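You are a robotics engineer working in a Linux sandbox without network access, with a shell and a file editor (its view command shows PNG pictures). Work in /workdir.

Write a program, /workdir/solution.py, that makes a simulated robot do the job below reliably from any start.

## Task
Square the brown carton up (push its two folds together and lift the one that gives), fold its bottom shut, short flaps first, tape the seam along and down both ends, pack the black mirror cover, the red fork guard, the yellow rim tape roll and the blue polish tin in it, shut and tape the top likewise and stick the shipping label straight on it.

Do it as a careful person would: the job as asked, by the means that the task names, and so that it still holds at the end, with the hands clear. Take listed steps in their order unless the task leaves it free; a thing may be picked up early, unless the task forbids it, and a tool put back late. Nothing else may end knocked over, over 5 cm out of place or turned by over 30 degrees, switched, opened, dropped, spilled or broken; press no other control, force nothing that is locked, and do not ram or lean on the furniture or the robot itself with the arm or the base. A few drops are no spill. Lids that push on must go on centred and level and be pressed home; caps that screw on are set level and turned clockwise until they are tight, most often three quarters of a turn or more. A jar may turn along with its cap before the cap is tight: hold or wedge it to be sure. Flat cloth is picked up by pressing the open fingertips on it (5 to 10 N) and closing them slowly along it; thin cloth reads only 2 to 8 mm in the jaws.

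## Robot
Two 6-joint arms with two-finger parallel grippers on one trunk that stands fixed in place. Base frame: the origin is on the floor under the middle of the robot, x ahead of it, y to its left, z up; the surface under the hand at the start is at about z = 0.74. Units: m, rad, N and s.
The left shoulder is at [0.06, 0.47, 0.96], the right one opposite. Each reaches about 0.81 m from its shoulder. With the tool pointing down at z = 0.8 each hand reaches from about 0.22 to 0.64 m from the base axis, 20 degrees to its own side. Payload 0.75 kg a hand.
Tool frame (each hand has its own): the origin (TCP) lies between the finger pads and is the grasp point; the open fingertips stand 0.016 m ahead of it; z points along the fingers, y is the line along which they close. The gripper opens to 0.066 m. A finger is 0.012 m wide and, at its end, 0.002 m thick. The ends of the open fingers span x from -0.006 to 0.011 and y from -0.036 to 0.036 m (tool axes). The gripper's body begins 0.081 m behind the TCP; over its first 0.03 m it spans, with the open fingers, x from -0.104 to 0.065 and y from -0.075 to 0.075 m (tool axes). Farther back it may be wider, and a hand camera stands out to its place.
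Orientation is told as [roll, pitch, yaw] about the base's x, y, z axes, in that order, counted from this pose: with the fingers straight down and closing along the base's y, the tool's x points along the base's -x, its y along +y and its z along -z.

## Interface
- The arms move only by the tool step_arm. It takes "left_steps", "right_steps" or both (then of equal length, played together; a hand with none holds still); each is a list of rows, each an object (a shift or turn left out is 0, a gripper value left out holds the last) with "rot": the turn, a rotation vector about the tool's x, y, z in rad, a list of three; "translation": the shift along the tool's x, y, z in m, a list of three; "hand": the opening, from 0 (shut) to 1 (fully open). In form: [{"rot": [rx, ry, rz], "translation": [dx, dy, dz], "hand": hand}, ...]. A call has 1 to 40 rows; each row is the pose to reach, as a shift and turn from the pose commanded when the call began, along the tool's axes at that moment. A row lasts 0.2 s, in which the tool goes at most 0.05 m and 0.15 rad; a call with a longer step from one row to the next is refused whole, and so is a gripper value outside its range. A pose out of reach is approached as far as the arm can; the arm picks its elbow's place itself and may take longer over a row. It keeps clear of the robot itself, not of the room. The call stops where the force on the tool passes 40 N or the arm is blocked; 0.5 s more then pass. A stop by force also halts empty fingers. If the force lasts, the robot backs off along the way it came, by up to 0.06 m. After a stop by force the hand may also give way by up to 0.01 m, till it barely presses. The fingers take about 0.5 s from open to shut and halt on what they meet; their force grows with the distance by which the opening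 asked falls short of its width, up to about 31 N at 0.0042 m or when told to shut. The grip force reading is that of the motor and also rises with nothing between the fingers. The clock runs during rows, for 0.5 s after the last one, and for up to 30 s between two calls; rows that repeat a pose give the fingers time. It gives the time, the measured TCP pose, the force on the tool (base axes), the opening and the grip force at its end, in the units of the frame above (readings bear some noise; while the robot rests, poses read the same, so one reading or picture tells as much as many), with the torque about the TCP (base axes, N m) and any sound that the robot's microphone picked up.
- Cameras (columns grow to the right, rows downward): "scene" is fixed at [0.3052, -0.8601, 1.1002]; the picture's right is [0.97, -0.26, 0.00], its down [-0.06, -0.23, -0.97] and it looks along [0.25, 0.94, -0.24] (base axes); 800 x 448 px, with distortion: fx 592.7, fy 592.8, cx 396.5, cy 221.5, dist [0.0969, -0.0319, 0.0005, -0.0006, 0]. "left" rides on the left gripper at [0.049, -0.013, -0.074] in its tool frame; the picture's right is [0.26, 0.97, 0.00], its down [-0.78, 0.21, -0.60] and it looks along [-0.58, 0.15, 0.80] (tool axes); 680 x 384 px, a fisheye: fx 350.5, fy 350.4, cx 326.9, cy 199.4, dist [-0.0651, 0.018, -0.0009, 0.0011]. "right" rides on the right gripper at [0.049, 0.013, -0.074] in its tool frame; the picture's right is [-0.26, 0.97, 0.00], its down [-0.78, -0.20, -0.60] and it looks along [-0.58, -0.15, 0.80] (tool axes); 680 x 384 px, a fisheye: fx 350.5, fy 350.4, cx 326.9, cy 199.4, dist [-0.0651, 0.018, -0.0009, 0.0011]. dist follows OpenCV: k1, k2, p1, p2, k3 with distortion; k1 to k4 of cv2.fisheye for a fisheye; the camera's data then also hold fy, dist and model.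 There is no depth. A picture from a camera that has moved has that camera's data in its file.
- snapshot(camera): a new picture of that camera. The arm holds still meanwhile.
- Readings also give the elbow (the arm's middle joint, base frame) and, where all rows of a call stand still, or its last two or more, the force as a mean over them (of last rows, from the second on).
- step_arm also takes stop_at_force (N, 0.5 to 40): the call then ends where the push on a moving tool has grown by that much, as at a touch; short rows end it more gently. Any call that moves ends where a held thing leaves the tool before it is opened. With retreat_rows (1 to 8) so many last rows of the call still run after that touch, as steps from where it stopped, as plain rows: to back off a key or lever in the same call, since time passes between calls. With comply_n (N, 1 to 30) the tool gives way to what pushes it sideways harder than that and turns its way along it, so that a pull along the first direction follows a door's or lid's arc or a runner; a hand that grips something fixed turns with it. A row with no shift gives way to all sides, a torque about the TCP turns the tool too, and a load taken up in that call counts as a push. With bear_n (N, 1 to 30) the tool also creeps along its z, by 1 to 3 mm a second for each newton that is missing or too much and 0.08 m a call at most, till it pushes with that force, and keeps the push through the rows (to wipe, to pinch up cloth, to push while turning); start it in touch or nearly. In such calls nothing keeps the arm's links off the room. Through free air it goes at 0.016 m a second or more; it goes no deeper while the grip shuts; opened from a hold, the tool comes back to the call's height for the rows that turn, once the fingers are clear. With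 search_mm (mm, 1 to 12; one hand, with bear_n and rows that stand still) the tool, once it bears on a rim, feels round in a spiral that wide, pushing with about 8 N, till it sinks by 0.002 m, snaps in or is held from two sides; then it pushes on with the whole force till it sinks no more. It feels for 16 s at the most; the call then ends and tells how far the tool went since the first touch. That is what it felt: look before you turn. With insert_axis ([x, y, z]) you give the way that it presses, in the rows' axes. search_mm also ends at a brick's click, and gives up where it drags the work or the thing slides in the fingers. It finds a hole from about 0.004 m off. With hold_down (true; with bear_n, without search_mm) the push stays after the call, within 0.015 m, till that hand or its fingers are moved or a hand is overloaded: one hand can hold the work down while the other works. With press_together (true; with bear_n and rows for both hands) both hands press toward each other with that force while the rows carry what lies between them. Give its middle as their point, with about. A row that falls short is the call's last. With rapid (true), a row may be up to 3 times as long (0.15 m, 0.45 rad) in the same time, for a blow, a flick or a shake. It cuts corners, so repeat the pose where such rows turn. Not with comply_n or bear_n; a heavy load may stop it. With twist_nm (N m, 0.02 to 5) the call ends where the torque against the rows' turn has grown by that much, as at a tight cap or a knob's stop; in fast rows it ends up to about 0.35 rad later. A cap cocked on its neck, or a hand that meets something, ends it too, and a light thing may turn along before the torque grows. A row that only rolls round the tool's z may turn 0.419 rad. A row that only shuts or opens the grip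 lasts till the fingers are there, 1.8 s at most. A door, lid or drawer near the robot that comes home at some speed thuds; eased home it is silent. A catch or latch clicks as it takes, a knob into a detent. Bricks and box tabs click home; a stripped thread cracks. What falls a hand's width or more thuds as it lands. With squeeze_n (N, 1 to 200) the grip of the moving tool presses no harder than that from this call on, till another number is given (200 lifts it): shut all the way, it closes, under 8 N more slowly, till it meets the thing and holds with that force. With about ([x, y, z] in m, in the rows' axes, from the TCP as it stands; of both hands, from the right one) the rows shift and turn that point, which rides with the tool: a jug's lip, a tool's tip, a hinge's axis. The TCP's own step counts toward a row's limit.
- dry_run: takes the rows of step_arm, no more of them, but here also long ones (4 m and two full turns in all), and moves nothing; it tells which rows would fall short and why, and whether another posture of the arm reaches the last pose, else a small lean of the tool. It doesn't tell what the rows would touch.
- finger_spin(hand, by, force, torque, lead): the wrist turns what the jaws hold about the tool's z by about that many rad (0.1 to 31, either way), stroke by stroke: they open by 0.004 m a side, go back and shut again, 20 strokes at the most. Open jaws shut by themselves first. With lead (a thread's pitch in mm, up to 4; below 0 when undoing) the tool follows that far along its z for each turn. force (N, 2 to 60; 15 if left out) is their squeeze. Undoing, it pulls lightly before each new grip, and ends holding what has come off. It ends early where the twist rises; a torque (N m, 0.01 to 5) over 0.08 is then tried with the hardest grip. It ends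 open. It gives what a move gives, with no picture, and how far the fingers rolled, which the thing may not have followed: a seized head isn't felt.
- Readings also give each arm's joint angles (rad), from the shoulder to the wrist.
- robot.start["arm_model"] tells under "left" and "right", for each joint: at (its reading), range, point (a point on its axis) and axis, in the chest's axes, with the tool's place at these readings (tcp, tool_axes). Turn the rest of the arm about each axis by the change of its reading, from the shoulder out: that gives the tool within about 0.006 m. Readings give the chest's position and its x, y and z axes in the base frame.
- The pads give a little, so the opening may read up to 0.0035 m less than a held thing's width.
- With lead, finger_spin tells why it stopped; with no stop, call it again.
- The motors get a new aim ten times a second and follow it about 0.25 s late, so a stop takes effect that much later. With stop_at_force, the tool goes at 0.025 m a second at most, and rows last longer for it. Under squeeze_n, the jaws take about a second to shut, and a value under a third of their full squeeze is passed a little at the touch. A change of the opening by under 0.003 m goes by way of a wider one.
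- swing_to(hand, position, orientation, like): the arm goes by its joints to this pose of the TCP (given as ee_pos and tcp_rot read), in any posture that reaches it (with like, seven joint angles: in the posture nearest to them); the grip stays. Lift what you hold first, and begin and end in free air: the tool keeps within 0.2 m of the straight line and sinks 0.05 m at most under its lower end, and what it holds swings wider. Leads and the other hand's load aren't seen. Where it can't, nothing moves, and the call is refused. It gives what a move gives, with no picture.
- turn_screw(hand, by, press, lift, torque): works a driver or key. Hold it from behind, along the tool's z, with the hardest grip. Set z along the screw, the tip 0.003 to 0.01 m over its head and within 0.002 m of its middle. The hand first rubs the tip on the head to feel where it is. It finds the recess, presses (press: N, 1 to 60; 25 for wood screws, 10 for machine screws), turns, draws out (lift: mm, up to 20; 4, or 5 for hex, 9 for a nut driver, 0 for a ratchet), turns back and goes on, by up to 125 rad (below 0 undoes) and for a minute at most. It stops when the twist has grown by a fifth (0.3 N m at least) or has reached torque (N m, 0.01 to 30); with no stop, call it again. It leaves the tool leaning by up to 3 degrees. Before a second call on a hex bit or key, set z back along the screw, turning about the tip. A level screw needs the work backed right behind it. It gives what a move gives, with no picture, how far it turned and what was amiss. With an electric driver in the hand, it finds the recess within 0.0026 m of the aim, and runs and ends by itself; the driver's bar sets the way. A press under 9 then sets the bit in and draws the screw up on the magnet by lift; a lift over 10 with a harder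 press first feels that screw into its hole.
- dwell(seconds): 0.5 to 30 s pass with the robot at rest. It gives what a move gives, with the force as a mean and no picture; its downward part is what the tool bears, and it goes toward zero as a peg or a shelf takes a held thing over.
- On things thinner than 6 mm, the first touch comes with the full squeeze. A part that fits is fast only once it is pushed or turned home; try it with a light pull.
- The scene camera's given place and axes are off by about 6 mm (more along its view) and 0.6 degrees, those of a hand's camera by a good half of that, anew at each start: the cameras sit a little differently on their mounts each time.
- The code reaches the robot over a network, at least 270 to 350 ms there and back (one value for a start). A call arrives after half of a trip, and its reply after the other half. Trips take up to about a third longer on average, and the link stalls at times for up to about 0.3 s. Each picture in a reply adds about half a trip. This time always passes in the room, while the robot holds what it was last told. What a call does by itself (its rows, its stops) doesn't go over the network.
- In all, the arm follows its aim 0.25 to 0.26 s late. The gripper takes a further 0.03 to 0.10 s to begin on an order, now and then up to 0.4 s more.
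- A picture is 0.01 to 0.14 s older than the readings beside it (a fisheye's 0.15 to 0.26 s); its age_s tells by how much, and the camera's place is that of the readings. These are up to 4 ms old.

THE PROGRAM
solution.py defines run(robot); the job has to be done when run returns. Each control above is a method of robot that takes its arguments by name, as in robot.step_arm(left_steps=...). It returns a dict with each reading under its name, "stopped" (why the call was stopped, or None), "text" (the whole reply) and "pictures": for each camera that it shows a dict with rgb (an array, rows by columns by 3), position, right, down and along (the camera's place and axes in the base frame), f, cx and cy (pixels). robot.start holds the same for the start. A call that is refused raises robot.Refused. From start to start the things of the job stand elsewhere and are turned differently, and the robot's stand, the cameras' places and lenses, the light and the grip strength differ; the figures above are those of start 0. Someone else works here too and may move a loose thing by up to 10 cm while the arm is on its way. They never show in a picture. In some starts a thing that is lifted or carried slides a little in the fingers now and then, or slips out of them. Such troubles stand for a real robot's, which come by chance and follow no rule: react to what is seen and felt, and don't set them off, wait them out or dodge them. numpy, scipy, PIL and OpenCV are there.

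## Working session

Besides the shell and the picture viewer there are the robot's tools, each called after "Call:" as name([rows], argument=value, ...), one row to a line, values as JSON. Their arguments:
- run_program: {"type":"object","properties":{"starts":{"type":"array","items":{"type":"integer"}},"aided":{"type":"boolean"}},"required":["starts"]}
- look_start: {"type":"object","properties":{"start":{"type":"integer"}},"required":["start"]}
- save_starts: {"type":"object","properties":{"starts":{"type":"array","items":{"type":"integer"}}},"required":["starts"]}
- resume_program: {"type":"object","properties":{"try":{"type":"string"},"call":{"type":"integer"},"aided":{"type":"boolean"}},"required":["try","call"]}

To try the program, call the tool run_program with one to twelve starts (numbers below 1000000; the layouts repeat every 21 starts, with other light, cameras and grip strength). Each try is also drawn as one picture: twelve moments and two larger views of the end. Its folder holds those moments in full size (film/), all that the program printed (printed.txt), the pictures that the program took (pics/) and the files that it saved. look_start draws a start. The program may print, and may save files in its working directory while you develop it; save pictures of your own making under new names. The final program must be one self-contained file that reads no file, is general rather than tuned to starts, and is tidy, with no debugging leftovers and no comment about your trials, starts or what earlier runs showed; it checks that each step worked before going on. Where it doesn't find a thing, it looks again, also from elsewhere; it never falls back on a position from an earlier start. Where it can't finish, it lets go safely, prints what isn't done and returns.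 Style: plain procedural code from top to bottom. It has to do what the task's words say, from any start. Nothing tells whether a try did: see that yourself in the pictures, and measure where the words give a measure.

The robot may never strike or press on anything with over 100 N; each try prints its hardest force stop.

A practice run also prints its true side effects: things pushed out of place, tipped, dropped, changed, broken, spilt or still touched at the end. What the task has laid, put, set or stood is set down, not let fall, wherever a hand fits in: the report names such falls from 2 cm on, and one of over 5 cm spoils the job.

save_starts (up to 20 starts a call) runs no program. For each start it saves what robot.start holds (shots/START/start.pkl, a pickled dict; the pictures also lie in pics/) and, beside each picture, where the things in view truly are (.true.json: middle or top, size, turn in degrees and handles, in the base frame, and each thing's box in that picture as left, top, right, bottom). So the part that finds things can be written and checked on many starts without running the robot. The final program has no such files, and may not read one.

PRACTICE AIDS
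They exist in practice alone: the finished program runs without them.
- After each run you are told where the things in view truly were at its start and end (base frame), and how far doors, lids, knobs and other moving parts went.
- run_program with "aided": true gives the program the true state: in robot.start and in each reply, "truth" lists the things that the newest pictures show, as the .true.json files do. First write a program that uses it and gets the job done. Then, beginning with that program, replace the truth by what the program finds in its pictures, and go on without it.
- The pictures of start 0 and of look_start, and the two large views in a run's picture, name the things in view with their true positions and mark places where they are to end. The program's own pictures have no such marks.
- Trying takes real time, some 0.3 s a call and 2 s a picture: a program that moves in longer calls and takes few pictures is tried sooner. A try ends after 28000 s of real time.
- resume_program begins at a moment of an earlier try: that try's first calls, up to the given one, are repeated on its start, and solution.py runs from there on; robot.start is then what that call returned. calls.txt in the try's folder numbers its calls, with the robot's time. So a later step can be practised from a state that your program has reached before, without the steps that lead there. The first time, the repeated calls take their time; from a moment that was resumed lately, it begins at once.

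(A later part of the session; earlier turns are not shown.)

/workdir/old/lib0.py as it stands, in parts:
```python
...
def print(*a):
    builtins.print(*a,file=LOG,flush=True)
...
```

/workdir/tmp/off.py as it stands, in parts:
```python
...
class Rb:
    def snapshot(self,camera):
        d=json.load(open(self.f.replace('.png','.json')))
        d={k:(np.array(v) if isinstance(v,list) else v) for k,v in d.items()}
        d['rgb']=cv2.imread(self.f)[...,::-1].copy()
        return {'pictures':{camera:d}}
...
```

```bash
cd /workdir && for s in 402 413; do echo == $s; cat runs/093_start$s/printed.txt | head; ls runs/093_start$s/pics | grep png | sed -n '1,200p' | awk -F_ '$1>=285 && $1<=330' | tr '\n' ' '; echo; awk '$1>=294 && $1<=318' runs/093_start$s/calls.txt | tr '\n' ';'; echo; done
```

```text
== 402
287_left.png 299_left.png 302_left.png 311_left.png 314_left.png 317_left.png 320_left.png 323_left.png 
294 668.4 s step_arm;295 668.8 s snapshot;296 671.6 s step_arm;297 673.4 s step_arm;298 675.5 s step_arm;299 680.4 s step_arm;300 684.0 s step_arm;301 685.1 s step_arm;302 688.2 s step_arm;303 689.9 s step_arm;304 691.8 s swing_to;305 693.2 s step_arm;306 694.7 s step_arm;307 695.0 s snapshot;308 702.7 s swing_to;309 704.7 s step_arm;310 705.1 s snapshot;311 708.0 s step_arm;312 709.7 s step_arm;313 711.8 s step_arm;314 716.6 s step_arm;315 720.1 s step_arm;316 721.7 s step_arm;317 724.6 s step_arm;318 726.8 s swing_to;
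== 413
286_left.png 298_left.png 301_left.png 309_left.png 313_left.png 316_left.png 319_left.png 322_left.png 
294 674.5 s snapshot;295 677.3 s step_arm;296 679.1 s step_arm;297 681.2 s step_arm;298 685.1 s step_arm;299 688.8 s step_arm;300 690.0 s step_arm;301 693.1 s step_arm;302 694.8 s step_arm;303 697.0 s swing_to;304 698.6 s step_arm;305 700.1 s step_arm;306 700.4 s snapshot;307 708.1 s swing_to;308 710.2 s step_arm;309 710.6 s snapshot;310 713.6 s step_arm;311 715.3 s step_arm;312 717.4 s step_arm;313 723.2 s step_arm;314 726.6 s step_arm;315 727.9 s step_arm;316 730.8 s step_arm;317 732.9 s swing_to;318 734.7 s swing_to;
```

```bash
cd /workdir && cat src/z_dev.py; cat trace.py; cat off.py 2>/dev/null || cat tmp/off.py
```

```text
# ================= DEV ONLY
import builtins, pickle, time
np.set_printoptions(precision=3, suppress=True, linewidth=170)
LOG = open('log.txt', 'w') if __name__ != 'dev' else None
def log(*a):
    builtins.print(*a, file=LOG, flush=True)
DEV = SimpleNamespace(n=0, verbose=True, pics=[], servo=[])
class Spy:
    def __init__(self, robot): self.r = robot; self.start = robot.start; self.Refused = robot.Refused
    def __getattr__(self, name):
        def call(**kw):
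            try: r = getattr(self.r, name)(**kw)
            except self.Refused as e:
                log('   !! #%d refused'%(BASE+DEV.n), name, str(e)[:300], np.round(kw.get('like',0),2)); raise
            DEV.n += 1; DEV.last = r
            keep={k:v for k,v in vars(state).items() if k not in ('robot','reply') and not k.startswith('view')}
            pickle.dump(keep,open('state_%d.pkl'%(BASE+DEV.n),'wb'))
            extra = [l for l in r['text'].split('\n') if not l.startswith(('t:', 'left_', 'right_', 'chest', 'left joints', 'right joints', 'taken', 'stops so far'))]
            if getattr(DEV,'quiet',0): extra=[l for l in extra if not l.startswith('heard')]
            if extra and name != 'snapshot': log('   !! #%d' % (BASE+DEV.n), extra)
            return r
        return call
def truth(r=None):
    return {t['name'].replace('brown carton ', ''): t for t in (r or DEV.last).get('truth', [])}
def show(tag='', what=('wall', 'flap', 'carton', 'gun'), hands='lr'):
    out = []
    for n, t in sorted(truth().items()):
        if not any(w in n for w in what) or "leaflet" in n: continue
        if 'now' in t: out.append('%s %d' % (''.join(w[0] for w in n.split()).upper(), t['now']))
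        else: out.append('%s %s y%d t%s' % (n.split()[-1], t.get('centre', t.get('top')), t['yaw'], t.get('tilt')))
    hs = []
    for h in SIDE:
        if h[0] in hands: hs.append('%s e%s F%s w%.0f' % (h[0].upper(), ((where(h)[0] - aim(h)[0]) * 1000).round(0).astype(int), np.round(state.reply[h + '_ft_force']).astype(int), width(h) * 1000))
    log('#%d %s' % (BASE+DEV.n, tag), ' '.join(hs), '|', ', '.join(out))
def snap(c='scene'):
    return state.robot.snapshot(camera=c)
def set_cal(cal):
    for h in SIDE:
        a = state.arm[h]; a.offset, a.mount = np.radians(cal[h][:6]), np.array(cal[h][6:]) / 1000; a.target = a.target + a.offset
def get_cal():
    return {h: np.r_[np.degrees(state.arm[h].offset), state.arm[h].mount * 1000].round(2).tolist() for h in SIDE}

_play=play
def play(c,g,o):
    r=_play(c,g,o)
    if r:
        for h in c:
            a=state.arm[h]; DEV.servo.append((h,read_joints(h),inverse(h,a.command,a.target),a.way.copy(),np.r_[state.reply[h+'_ft_force'],state.reply[h+'_moment']]))
        pickle.dump(DEV.servo,open('servo.pkl','wb'))
    return r
_look=look
def look(hand):
    v=_look(hand); DEV.pics.append(dict(n=DEV.n,hand=hand,pose=v.pose,joints=v.joints,lens={k:x for k,x in v.lens.items()},truth=DEV.last.get('truth',[]),white=state.white[hand],hands={h:where(h) for h in SIDE},widths={h:width(h) for h in SIDE}))
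    pickle.dump(DEV.pics[-1],open('view%03d.pkl'%DEV.n,'wb'))
    return v
def load_view(f):
    d=pickle.load(open(f,'rb')); v=SimpleNamespace(**d)
    v.rgb = cv2.GaussianBlur(v.lens["rgb"].astype(np.float32), (0, 0), 0.8)
    logs = np.log(cv2.GaussianBlur(v.rgb, (0, 0), 0.9) + 4)
    v.tone = (np.dstack([logs[..., 0] - logs[..., 1], logs[..., 2] - logs[..., 1], logs[..., 1]])-v.white).astype(np.float32)
    v.T={t['name'].replace('brown carton ', ''): t for t in v.truth}
    return v
def cs(d): return np.cos(np.radians(d)),np.sin(np.radians(d))
def theta():
    T=truth()
    for n in ('right wall','left wall'):
        if n in T: return T[n]['now']
    return 180-T['back wall']['now'] if 'back wall' in T else -1
def tips(opening):
    return np.array([[x,s*(0.033*opening+t),0.016] for x in(-0.001,0.0094) for s in(1,-1) for t in (0,0.002)])
def onfloor(point,R,p,opening):
    """point above p, lowest fingertip corner at p's height"""
    pose=placed(point,R,p); low=(tips(opening)@R.T)[:,2].min()+pose[0][2]
    return pose[0]+Z*(p[2]-low),R

SAVED=None; BASE=0
def resume(robot):
    begin(Spy(robot)); DEV.last=robot.start
    if SAVED: vars(state).update(pickle.loads(SAVED))
    else: set_cal(CAL[3][0])
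def compliance(hand,q=None):
    q=state.arm[hand].target if q is None else q
    p=forward(hand,q)[0]; J=np.array([forward(hand,q+1e-5*e)[0]-p for e in np.eye(6)]).T/1e-5
    return J@np.diag(1/STIFFNESS)@J.T

# ================= DEV tracing
def _fmt(x):
    if isinstance(x,SimpleNamespace):
        if hasattr(x,'flaps'): return 'box(%s a%.1f sk%.1f fl%s)'%(x.at[:2].round(4),x.angle,x.skew,x.flaps.round().astype(int))
        if hasattr(x,'handle'): return 'gun(%s a%.1f)'%(x.at[:2].round(4),x.angle)
        if hasattr(x,'length'): return 'patch(%s h%.1f %.0fx%.0f)'%(x.at[:2].round(4),heading(x.along),x.length*1000,x.width*1000)
        return 'ns'
    if isinstance(x,tuple): return '('+', '.join(map(_fmt,x))+')'
    if isinstance(x,np.ndarray): return str(x.round(4)).replace('\n','')
    if isinstance(x,float): return '%.3f'%x
    return str(x)[:80]
def _tr(words):
    out=[]
    for n,t in sorted(truth().items()):
        if not any(w in n for w in words) or 'leaflet' in n: continue
        if 'now' in t: out.append('%s %d'%(''.join(w[0] for w in n.split()).upper(),t['now']))
        else: out.append('%s %s y%.1f t%s'%(n.split()[-1],np.array(t.get('centre',t.get('top'))),t['yaw'],t.get('tilt')))
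    return ', '.join(out)
DEV.depth=0
def trace(name,words=None,enter=False,snapshot=False):
    f=globals()[name]
    def g(*a,**k):
        if enter: log('  '*DEV.depth+'> #%d t%.0f %s'%(BASE+DEV.n,DEV.last.get('t',0),name), *[x for x in a if isinstance(x,str)])
        DEV.depth+=1
        try: r=f(*a,**k)
        finally: DEV.depth-=1
        if snapshot and getattr(DEV,'snaps',0): snap()
        log('  '*DEV.depth+'< #%d %s = %s'%(BASE+DEV.n,name,_fmt(r)), '| '+_tr(words) if words else '')
        return r
    globals()[name]=g
BOX=('wall','flap','carton')
for _n in ('square_up','turn_to','splay','fold_flaps','tape_seam','turn_over','pack','stick_label','lay_tape','take_gun','pack_one','let_go'): trace(_n,enter=True)
for _n in ('calibrate','find_standing','find_lying','fit_lying'): trace(_n,BOX)
for _n in ('choose_places','slide_flat','stand_up','push_folds','overbend','fold_short_flaps','fold_long_flaps','is_taped','shows_tape','still_there','take_label','lies_inside','return_gun','tip_over','fit_shape','agreement','give','fit_arms'): trace(_n)
trace('seek',('gun','cover','guard','roll','tin','label')); 
_sight_gun=sight_gun
def sight_gun(frame):
    r=_sight_gun(frame); t=truth().get('tape gun') or next((t for n,t in truth().items() if 'gun' in n),None)
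    if r: log('      held',(r[0]*1000).round(1),'rot',np.degrees(rotvec(r[1]@settled_grip()[1].T)).round(1), t and {k:t[k] for k in t if k in ('centre','yaw','tilt','axes')})
    return r
_go=go
def go(ways,*a,**k):
    r=_go(ways,*a,**k)
    if not r or max(map(lag,ways))>0.008: log('  '*DEV.depth+'  ~ #%d'%(BASE+DEV.n),r,' '.join('%s e%s F%s'%(h[0].upper(),((where(h)[0]-aim(h)[0])*1000).round().astype(int),np.round(state.reply[h+'_ft_force']).astype(int)) for h in ways))
    return r
def roller_true():
    T=truth(); t=T.get('red tape gun'); b=T.get('brown carton')
    if b: DEV.carton=b
    b=getattr(DEV,'carton',None)
    if not t or not b or t['centre'][2]<0.8: return ''
    p,R=where('right'); c=np.array(t['centre']); v=unit(c-np.array(t['handles'][0]))
    b0=R[:,1]*np.sign(R[:,1]@v); hub=unit(np.cross(v,b0)); a=turn(hub,-10.5)@v
    Rg=np.column_stack([a,np.cross(hub,a),hub]); at=R.T@a; r=c+Rg@GUN_ROLLER
    d=level(158+wrap(b['yaw']-158,180)); n=np.cross(d,Z); w=np.array(b['centre']); m=w-n*0.0768*np.sign((w-state.box.at)@n); m[2]=state.box.at[2]+CARD/2
    return 'roller d%.0f n%.0f z%.0f el%.1f tilt%.1f box%s/%.0f'%(((r-m)@d+0.1085)*1e3,(r-m)@n*1e3,(r-m)[2]*1e3,np.degrees(np.arctan2(at[0],at[2])),np.degrees(np.arcsin(hub[2])),m[:2].round(3),heading(d))
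_move=move
def move(hand,*a,**k):
    r=_move(hand,*a,**k)
    if hand=='right' and state.box and holds("right") and width('right')<0.03 and roller_true(): log('      #%d'%(BASE+DEV.n),roller_true())
    return r
_both=both
def both(pose,*a,**k):
    r=_both(pose,*a,**k)
    if pose.__name__ in getattr(DEV,'watch',()): show('   '+pose.__name__+str([x for x in a[-1] if np.isscalar(x)]),('right wall','left wall','back wall','flap','carton'))
    return r
_choose=choose_places
def choose_places(place):
    state.site=_choose(place); return state.site
whole=run
import sys,json,glob,cv2,numpy as np
sys.path.insert(0,'/workdir')
import solution as S
from types import SimpleNamespace
class Rb:
    def snapshot(self,camera):
        d=json.load(open(self.f.replace('.png','.json')))
        d={k:(np.array(v) if isinstance(v,list) else v) for k,v in d.items()}
        d['rgb']=cv2.imread(self.f)[...,::-1].copy()
        return {'pictures':{camera:d}}
def load(run,hand='left'):
    S.state.robot=Rb(); S.state.white={}
    S.state.arm={h:SimpleNamespace(offset=np.zeros(6),mount=np.zeros(6),lost=False) for h in S.SIDE}
    S.read_joints=lambda hand:None
    out={}
    for f in sorted(glob.glob(f'runs/{run}/pics/*_{hand}.png')):
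        n=int(f.split('/')[-1].split('_')[0])
        if n==0: continue
        S.state.robot.f=f
        out[n]=S.hide_fingers(S.look(hand),S.OPENING)
    return out
```

```bash
cd /workdir && sed -n 255,326p solution.py; cat > solution.py <<'EOF'
import numpy as np
def say(tag, r):
    g = [t for t in r.get("truth", []) if "guard" in t["name"]]
    print(tag, r["t"], np.round(r["left_ee_pos"], 4), np.round(r["left_tcp_rot"], 2), "F", r["left_ft_force"], "w", r["left_width"], "g", r["left_grasp_force"], r.get("stopped"), g)
    print([l for l in r["text"].split("\n") if not l.startswith(("t:", "left_", "right_", "chest"))])
def run(robot):
    say("start", robot.start)
    say("snap", robot.snapshot(camera="left"))
    say("shut", robot.step_arm(left_steps=[{"hand": 0.0}], squeeze_n=30))
    say("snap", robot.snapshot(camera="left"))
    say("snap", robot.snapshot(camera="scene"))
EOF
```

```text
    return [forward(hand, on_way) for on_way in np.linspace(now, q, 2 + int(np.abs(q - now).max() / 0.2))[1:]]


def heed(reply):
    """Keep a reply, and note which hand has lost what it held."""
    state.reply = reply
    for hand, arm in state.arm.items():
        arm.lost = arm.lost or f"{hand} hand): the held thing left" in reply["text"]


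def swing(hand, *poses):
    """Go by the joints through free air to the first pose, in a posture that suits the others. Tells whether the hand got there."""
    q = lead(hand, poses[0][:2], wrench(*poses[0][2:]), room(hand, poses)[1])
    state.arm[hand].command = p, R = forward(hand, q)
    try:
        heed(state.robot.swing_to(hand=hand, position=p.tolist(), like=np.insert(q, 2, 0.0).tolist(),
                                  orientation=Rotation.from_matrix(R @ DOWN).as_euler("xyz").tolist()))
        if not state.reply["stopped"]:
            return True
    except state.robot.Refused:
        pass
    take_stock(hand)
    return False


def play(commands, grip, options):
    """Send commanded poses as rows. Returns False where the robot stopped short of them."""
    for hand in grip:
        state.arm[hand].lost = False
    for first in range(0, len(next(iter(commands.values()))), 40):
        steps = {}
        for hand, poses in commands.items():
            p0, R0 = state.arm[hand].command
            opening = {"hand": grip[hand]} if hand in grip else {}
            steps[hand + "_steps"] = [dict(rot=rotvec(R0.T @ R).tolist(), translation=(R0.T @ (p - p0)).tolist(), **opening)
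                                      for p, R in poses[first:first + 40]]
            state.arm[hand].command = poses[first:first + 40][-1]
        heed(state.robot.step_arm(**steps, **options))
        if state.reply["stopped"] or "out of reach" in state.reply["text"]:
            for hand in commands:
                take_stock(hand)
            return False
    return True


def go(ways, grip=None, pace=0.03, rest=0, **options):
    """Lead the hands side by side through lists of true poses, at `pace` metres a row.

    A pose may have a third member, the force with which the tool is to push there."""
    ways = {hand: [(*aim(hand), state.arm[hand].push)] + [(*pose[:2], wrench(*pose[2:])) for pose in way] for hand, way in ways.items()}
    commands = {hand: [] for hand in ways}
    for k in range(1, len(next(iter(ways.values())))):
        legs = {hand: way[k - 1:k + 1] for hand, way in ways.items()}
        rows = max(max((np.linalg.norm(b[0] - a[0]) + 0.002 * np.linalg.norm((b[2] - a[2])[:3])) / pace,
                       np.linalg.norm(rotvec(a[1].T @ b[1])) / min(0.11, 6 * pace)) for a, b in legs.values())
        for t in np.linspace(0, 1, max(1, int(np.ceil(rows - 1e-6))) + 1)[1:]:
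            steps = {hand: (commands[hand][-1] if commands[hand] else state.arm[hand].command,
                            forward(hand, lead(hand, between(a, b, t), a[2] + (b[2] - a[2]) * t, state.arm[hand].target)))
                     for hand, (a, b) in legs.items()}
            parts = 1 + int(max(max(np.linalg.norm(b[0] - a[0]) / 0.048, np.linalg.norm(rotvec(a[1].T @ b[1])) / 0.145)
                                for a, b in steps.values()))
            for hand, (a, b) in steps.items():
                commands[hand] += [between(a, b, (i + 1) / parts) for i in range(parts)]
    return play({hand: poses + poses[-1:] * rest for hand, poses in commands.items()}, grip or {}, options)


def move(hand, *poses, grip=None, **options):
    return go({hand: list(poses)}, None if grip is None else {hand: grip}, **options)


def set_grip(hand, opening, **options):
    return play({hand: [state.arm[hand].command]}, {hand: opening}, options)
```

Call:
resume_program(try="093_start402", call=299, aided=true)

```text
start 402: the program crashed; ended at 681 s after 1 calls; force stops 0; side effects: ct tape is still touched; picture: runs/094_start402/film.png
truly, at the start (base frame, m): brown carton middle [0.38, 0.145, 0.742], turned -90.0 degrees; black mirror cover middle [0.309, 0.455, 0.755], turned -99.0 degrees; brown carton inside top [0.335, 0.145, 0.818], turned -90.0 degrees; red fork guard middle [0.476, 0.427, 0.753], turned 81.0 degrees; yellow rim tape roll middle [0.571, 0.298, 0.75], turned 112.0 degrees; blue polish tin middle [0.444, 0.308, 0.754], turned 96.0 degrees; shipping label middle [0.535, -0.185, 0.815], turned -90.0 degrees; brown carton back bottom flap middle [0.291, -0.005, 0.751], turned to 0.0 degrees (shut 90.0, open 0.0);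 brown carton right bottom flap middle [0.295, -0.035, 0.744], turned to -0.0 degrees (shut 90.0, open 0.0); brown carton back wall middle [0.38, -0.005, 0.751], turned to 178.0 degrees (shut 90.0, open 0.0); brown carton right wall middle [0.38, -0.035, 0.744], turned to 2.0 degrees (shut 90.0, open 0.0); brown carton front bottom flap middle [0.291, 0.145, 0.742], turned to 0.0 degrees (shut 90.0, open 0.0); brown carton left bottom flap middle [0.295, 0.175, 0.748], turned to 0.0 degrees (shut 90.0, open 0.0); brown carton left wall middle [0.38, 0.175, 0.748], turned to 2.0 degrees (shut 90.0, open 0.0); brown carton back top flap middle [0.469, -0.005, 0.751], turned to 0.0 degrees (shut 90.0, open 0.0); brown carton right top flap middle [0.465, -0.035, 0.744], turned to -0.0 degrees (shut 90.0, open 0.0)
truly, at the end (base frame, m): brown carton middle [0.386, 0.049, 0.792], turned -23.0 degrees; black mirror cover middle [0.313, -0.014, 0.762], turned -114.0 degrees; brown carton inside top [0.356, -0.022, 0.748], turned -23.0 degrees; red fork guard middle [0.425, -0.05, 0.76], turned 65.0 degrees; yellow rim tape roll middle [0.355, -0.049, 0.95], turned 120.0 degrees; shipping label middle [0.535, -0.185, 0.815], turned -90.0 degrees; brown carton back top flap middle [0.322, -0.116, 0.873], turned to -37.5 degrees (shut 90.0, open 0.0); brown carton right top flap middle [0.457, -0.065, 0.877], turned to 0.0 degrees (shut 90.0, open 0.0); brown carton left top flap middle [0.26, 0.019, 0.877], turned to 0.0 degrees (shut 90.0, open 0.0); brown carton front top flap middle [0.395, 0.07, 0.873], turned to -37.4 degrees (shut 90.0, open 0.0); brown carton back wall middle [0.331, -0.095, 0.792], turned to 92.5 degrees (shut 90.0, open 0.0); brown carton right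 wall middle [0.457, -0.065, 0.792], turned to 87.5 degrees (shut 90.0, open 0.0); brown carton left wall middle [0.26, 0.019, 0.792], turned to 87.5 degrees (shut 90.0, open 0.0); brown carton back bottom flap middle [0.346, -0.06, 0.742], turned to 90.0 degrees (shut 90.0, open 0.0); brown carton right bottom flap middle [0.421, -0.051, 0.746], turned to 89.9 degrees (shut 90.0, open 0.0); brown carton front bottom flap middle [0.371, 0.014, 0.742], turned to 90.2 degrees (shut 90.0, open 0.0)
truly, parts that move: brown carton back bottom flap turns from 90 (shut) to 0 (open) degrees: 0 at the start, -68.5 to 90.3 on the way, 90 at the end; brown carton right bottom flap turns from 90 (shut) to 0 (open) degrees: -0 at the start, -0 to 140.6 on the way, 89.9 at the end; brown carton back wall turns from 90 (shut) to 0 (open) degrees: 178 at the start, 46.2 to 178 on the way, 92.5 at the end; brown carton right wall turns from 90 (shut) to 0 (open) degrees: 2 at the start, 2 to 133.8 on the way, 87.5 at the end; brown carton front bottom flap turns from 90 (shut) to 0 (open) degrees: 0 at the start, -69 to 90.3 on the way, 90.2 at the end; brown carton left bottom flap turns from 90 (shut) to 0 (open) degrees: 0 at the start, 0 to 148.4 on the way, 89.9 at the end; brown carton left wall turns from 90 (shut) to 0 (open) degrees: 2 at the start, 2 to 133.8 on the way, 87.5 at the end; brown carton back top flap turns from 90 (shut) to 0 (open) degrees: 0 at the start, -69.1 to 0.4 on the way, -37.5 at the end
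start 680.4 [ 0.3527 -0.0512  0.961 ] [ 0.   -0.36 -1.95] F [-6.3, 8.0, -2.0] w 0.0544 g 33.2 None [{'name': 'red fork guard', 'centre': [0.425, -0.05, 0.76], 'size': [0.13, 0.042, 0.025], 'yaw': 65.0, 'tilt': 0, 'foot_top_z': [0.747, 0.772]}]
["left joints allow a turn about the tool's z of: [1.92, -4.014]"]
Traceback (most recent call last):
  File "solution.py", line 8, in run
    say("snap", robot.snapshot(camera="left"))
    ~~~^^^^^^^^^^^^^^^^^^^^^^^^^^^^^^^^^^^^^^^
  File "solution.py", line 4, in say
    print(tag, r["t"], np.round(r["left_ee_pos"], 4), np.round(r["left_tcp_rot"], 2), "F", r["left_ft_force"], "w", r["left_width"], "g", r["left_grasp_force"], r.get("stopped"), g)
               ~^^^^^
KeyError: 't'
```

```bash
cd /workdir && cp old/final_093.py solution.py && for s in 402 413; do echo == $s; paste <(grep snapshot runs/093_start$s/calls.txt) <(ls runs/093_start$s/pics | grep png | grep -v '^000') | awk '$1>=250 && $1<=330'; awk '$1>=270 && $1<=300' runs/093_start$s/calls.txt | tr '\n' ';'; echo; grep -c snapshot runs/093_start$s/calls.txt; ls runs/093_start$s/pics | grep png | wc -l; done
```

```text
== 402
257 594.6 s snapshot	299_left.png
260 600.3 s snapshot	302_left.png
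268 614.1 s snapshot	311_left.png
271 617.3 s snapshot	314_left.png
274 620.9 s snapshot	317_left.png
277 625.0 s snapshot	320_left.png
280 630.9 s snapshot	323_left.png
292 658.8 s snapshot	336_left.png
295 668.8 s snapshot	339_left.png
307 695.0 s snapshot	352_left.png
310 705.1 s snapshot	355_left.png
321 730.3 s snapshot	367_left.png
322 730.9 s snapshot	368_right.png
270 617.0 s step_arm;271 617.3 s snapshot;272 619.1 s swing_to;273 620.5 s step_arm;274 620.9 s snapshot;275 623.1 s swing_to;276 624.6 s step_arm;277 625.0 s snapshot;278 628.4 s swing_to;279 630.5 s step_arm;280 630.9 s snapshot;281 633.7 s step_arm;282 635.5 s step_arm;283 637.5 s step_arm;284 643.2 s step_arm;285 647.1 s step_arm;286 648.3 s step_arm;287 651.4 s step_arm;288 653.1 s step_arm;289 655.3 s swing_to;290 656.7 s step_arm;291 658.4 s step_arm;292 658.8 s snapshot;293 666.4 s swing_to;294 668.4 s step_arm;295 668.8 s snapshot;296 671.6 s step_arm;297 673.4 s step_arm;298 675.5 s step_arm;299 680.4 s step_arm;300 684.0 s step_arm;
76
79
== 413
256 599.0 s snapshot	298_left.png
259 605.5 s snapshot	301_left.png
267 620.3 s snapshot	309_left.png
270 623.6 s snapshot	313_left.png
273 627.2 s snapshot	316_left.png
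276 630.9 s snapshot	319_left.png
279 636.8 s snapshot	322_left.png
291 664.6 s snapshot	335_left.png
294 674.5 s snapshot	338_left.png
306 700.4 s snapshot	351_left.png
309 710.6 s snapshot	354_left.png
320 736.4 s snapshot	366_left.png
321 736.9 s snapshot	367_right.png
270 623.6 s snapshot;271 625.4 s swing_to;272 626.8 s step_arm;273 627.2 s snapshot;274 629.1 s swing_to;275 630.6 s step_arm;276 630.9 s snapshot;277 634.4 s swing_to;278 636.4 s step_arm;279 636.8 s snapshot;280 639.7 s step_arm;281 641.2 s step_arm;282 643.3 s step_arm;283 648.2 s step_arm;284 652.1 s step_arm;285 653.4 s step_arm;286 656.4 s step_arm;287 658.3 s step_arm;288 661.0 s swing_to;289 662.6 s step_arm;290 664.2 s step_arm;291 664.6 s snapshot;292 672.1 s swing_to;293 674.1 s step_arm;294 674.5 s snapshot;295 677.3 s step_arm;296 679.1 s step_arm;297 681.2 s step_arm;298 685.1 s step_arm;299 688.8 s step_arm;300 690.0 s step_arm;
77
80
```

```bash
cd /workdir && awk '$1>=254 && $1<=270' runs/093_start402/calls.txt | tr '\n' ';'; echo; awk '$1>=253 && $1<=269' runs/093_start413/calls.txt | tr '\n' ';'; echo; cat > solution.py <<'EOF'
import numpy as np
def say(tag, r):
    g = [(t["centre"], t["yaw"], t.get("tilt")) for t in r.get("truth", []) if "guard" in t["name"]]
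    print(tag, {k: r.get(k) for k in ("t", "left_ee_pos", "left_tcp_rot", "left_ft_force", "left_width", "left_grasp_force", "stopped")}, g)
    print([l for l in r.get("text", "").split("\n") if not l.startswith(("t:", "left_", "right_", "chest"))])
def run(robot):
    say("start", robot.start)
    say("snap", robot.snapshot(camera="left"))
    say("shut", robot.step_arm(left_steps=[{"hand": 0.0}], squeeze_n=30))
    say("snap", robot.snapshot(camera="left"))
    say("snap", robot.snapshot(camera="scene"))
EOF
```

```text
254 590.5 s step_arm;255 592.6 s swing_to;256 594.2 s step_arm;257 594.6 s snapshot;258 597.8 s swing_to;259 599.9 s step_arm;260 600.3 s snapshot;261 603.1 s step_arm;262 604.6 s step_arm;263 606.0 s step_arm;264 608.9 s step_arm;265 610.0 s step_arm;266 612.3 s swing_to;267 613.8 s step_arm;268 614.1 s snapshot;269 615.5 s swing_to;270 617.0 s step_arm;
253 594.8 s step_arm;254 597.0 s swing_to;255 598.7 s step_arm;256 599.0 s snapshot;257 603.0 s swing_to;258 605.1 s step_arm;259 605.5 s snapshot;260 608.4 s step_arm;261 609.9 s step_arm;262 611.4 s step_arm;263 614.2 s step_arm;264 615.3 s step_arm;265 618.3 s swing_to;266 619.8 s step_arm;267 620.3 s snapshot;268 621.8 s swing_to;269 623.3 s step_arm;
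```

Call:
resume_program(try="093_start402", call=261, aided=true)

```text
start 402: the program ran to its end; ended at 606 s after 4 calls; force stops 0; side effects: none; picture: runs/095_start402/film.png
truly, at the start (base frame, m): brown carton middle [0.38, 0.145, 0.742], turned -90.0 degrees; black mirror cover middle [0.309, 0.455, 0.755], turned -99.0 degrees; brown carton inside top [0.335, 0.145, 0.818], turned -90.0 degrees; red fork guard middle [0.476, 0.427, 0.753], turned 81.0 degrees; yellow rim tape roll middle [0.571, 0.298, 0.75], turned 112.0 degrees; blue polish tin middle [0.444, 0.308, 0.754], turned 96.0 degrees; shipping label middle [0.535, -0.185, 0.815], turned -90.0 degrees; brown carton back bottom flap middle [0.291, -0.005, 0.751], turned to 0.0 degrees (shut 90.0, open 0.0); brown carton right bottom flap middle [0.295, -0.035, 0.744], turned to -0.0 degrees (shut 90.0, open 0.0); brown carton back wall middle [0.38, -0.005, 0.751], turned to 178.0 degrees (shut 90.0, open 0.0); brown carton right wall middle [0.38, -0.035, 0.744], turned to 2.0 degrees (shut 90.0, open 0.0); brown carton front bottom flap middle [0.291, 0.145, 0.742], turned to 0.0 degrees (shut 90.0, open 0.0); brown carton left bottom flap middle [0.295, 0.175, 0.748], turned to 0.0 degrees (shut 90.0, open 0.0); brown carton left wall middle [0.38, 0.175, 0.748], turned to 2.0 degrees (shut 90.0, open 0.0); brown carton back top flap middle [0.469, -0.005, 0.751], turned to 0.0 degrees (shut 90.0, open 0.0); brown carton right top flap middle [0.465, -0.035, 0.744], turned to -0.0 degrees (shut 90.0, open 0.0)
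truly, at the end (base frame, m): brown carton middle [0.386, 0.049, 0.792], turned -23.0 degrees; red fork guard middle [0.486, 0.486, 0.753], turned 81.0 degrees; shipping label middle [0.535, -0.185, 0.815], turned -90.0 degrees; red tape gun middle [0.357, -0.273, 0.769], turned 10.0 degrees; red tail lamp middle [0.391, -0.604, 0.76], turned -90.0 degrees; red tail lens middle [0.233, -0.615, 0.752], turned -90.0 degrees; brown carton back top flap middle [0.322, -0.116, 0.873], turned to -37.5 degrees (shut 90.0, open 0.0); brown carton front top flap middle [0.395, 0.07, 0.873], turned to -37.4 degrees (shut 90.0, open 0.0); red lamp lead middle [0.324, -0.658, 0.761]; carton leaflet middle [0.744, 0.13, 0.873], turned -90.0 degrees; lead board middle [0.417, -0.642, 0.749], turned -90.0 degrees; green lamp lead middle [0.454, -0.658, 0.761]; green indicator lamp middle [0.521, -0.604, 0.76], turned -90.0 degrees; red plug middle [0.391, -0.709, 0.764], turned -90.0 degrees; orange indicator lens middle [0.233, -0.715, 0.754], turned -90.0 degrees; brown carton back wall middle [0.331, -0.095, 0.792], turned to 92.5 degrees (shut 90.0, open 0.0)
truly, parts that move: brown carton back bottom flap turns from 90 (shut) to 0 (open) degrees: 0 at the start, -68.5 to 90.3 on the way, 90 at the end; brown carton right bottom flap turns from 90 (shut) to 0 (open) degrees: -0 at the start, -0 to 140.6 on the way, 89.9 at the end; brown carton back wall turns from 90 (shut) to 0 (open) degrees: 178 at the start, 46.2 to 178 on the way, 92.5 at the end; brown carton right wall turns from 90 (shut) to 0 (open) degrees: 2 at the start, 2 to 133.8 on the way, 87.5 at the end; brown carton front bottom flap turns from 90 (shut) to 0 (open) degrees: 0 at the start, -69 to 90.3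 on the way, 90.2 at the end; brown carton left bottom flap turns from 90 (shut) to 0 (open) degrees: 0 at the start, 0 to 148.4 on the way, 89.9 at the end; brown carton left wall turns from 90 (shut) to 0 (open) degrees: 2 at the start, 2 to 133.8 on the way, 87.5 at the end; brown carton back top flap turns from 90 (shut) to 0 (open) degrees: 0 at the start, -69.1 to 0.4 on the way, -37.5 at the end
start {'t': 603.1, 'left_ee_pos': [0.4743, 0.4056, 0.7612], 'left_tcp_rot': [0.005, -0.344, -1.612], 'left_ft_force': [0.9, -0.1, 2.2], 'left_width': 0.066, 'left_grasp_force': 0.1, 'stopped': None} [([0.486, 0.486, 0.753], 81.0, 0)]
["left joints allow a turn about the tool's z of: [1.047, -4.887]"]
snap {'t': None, 'left_ee_pos': None, 'left_tcp_rot': None, 'left_ft_force': None, 'left_width': None, 'left_grasp_force': None, 'stopped': None} [([0.486, 0.486, 0.753], 81.0, 0)]
['taken']
shut {'t': 605.1, 'left_ee_pos': [0.4743, 0.4055, 0.7609], 'left_tcp_rot': [0.005, -0.344, -1.611], 'left_ft_force': [1.1, -0.2, 2.3], 'left_width': 0.0, 'left_grasp_force': 26.3, 'stopped': None} [([0.486, 0.486, 0.753], 81.0, 0)]
["left joints allow a turn about the tool's z of: [1.047, -4.887]"]
snap {'t': None, 'left_ee_pos': None, 'left_tcp_rot': None, 'left_ft_force': None, 'left_width': None, 'left_grasp_force': None, 'stopped': None} [([0.486, 0.486, 0.753], 81.0, 0)]
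['taken']
snap {'t': None, 'left_ee_pos': None, 'left_tcp_rot': None, 'left_ft_force': None, 'left_width': None, 'left_grasp_force': None, 'stopped': None} [([0.486, 0.486, 0.753], 81.0, 0)]
['taken']
```

```bash
cd /workdir && cp old/final_093.py solution.py && cmp solution.py runs/093_start402/solution.py && cat src/[a-y]*.py | cmp - solution.py && python3 -m py_compile solution.py && echo "solution.py is the program of run 093"
```

```text
solution.py is the program of run 093
```

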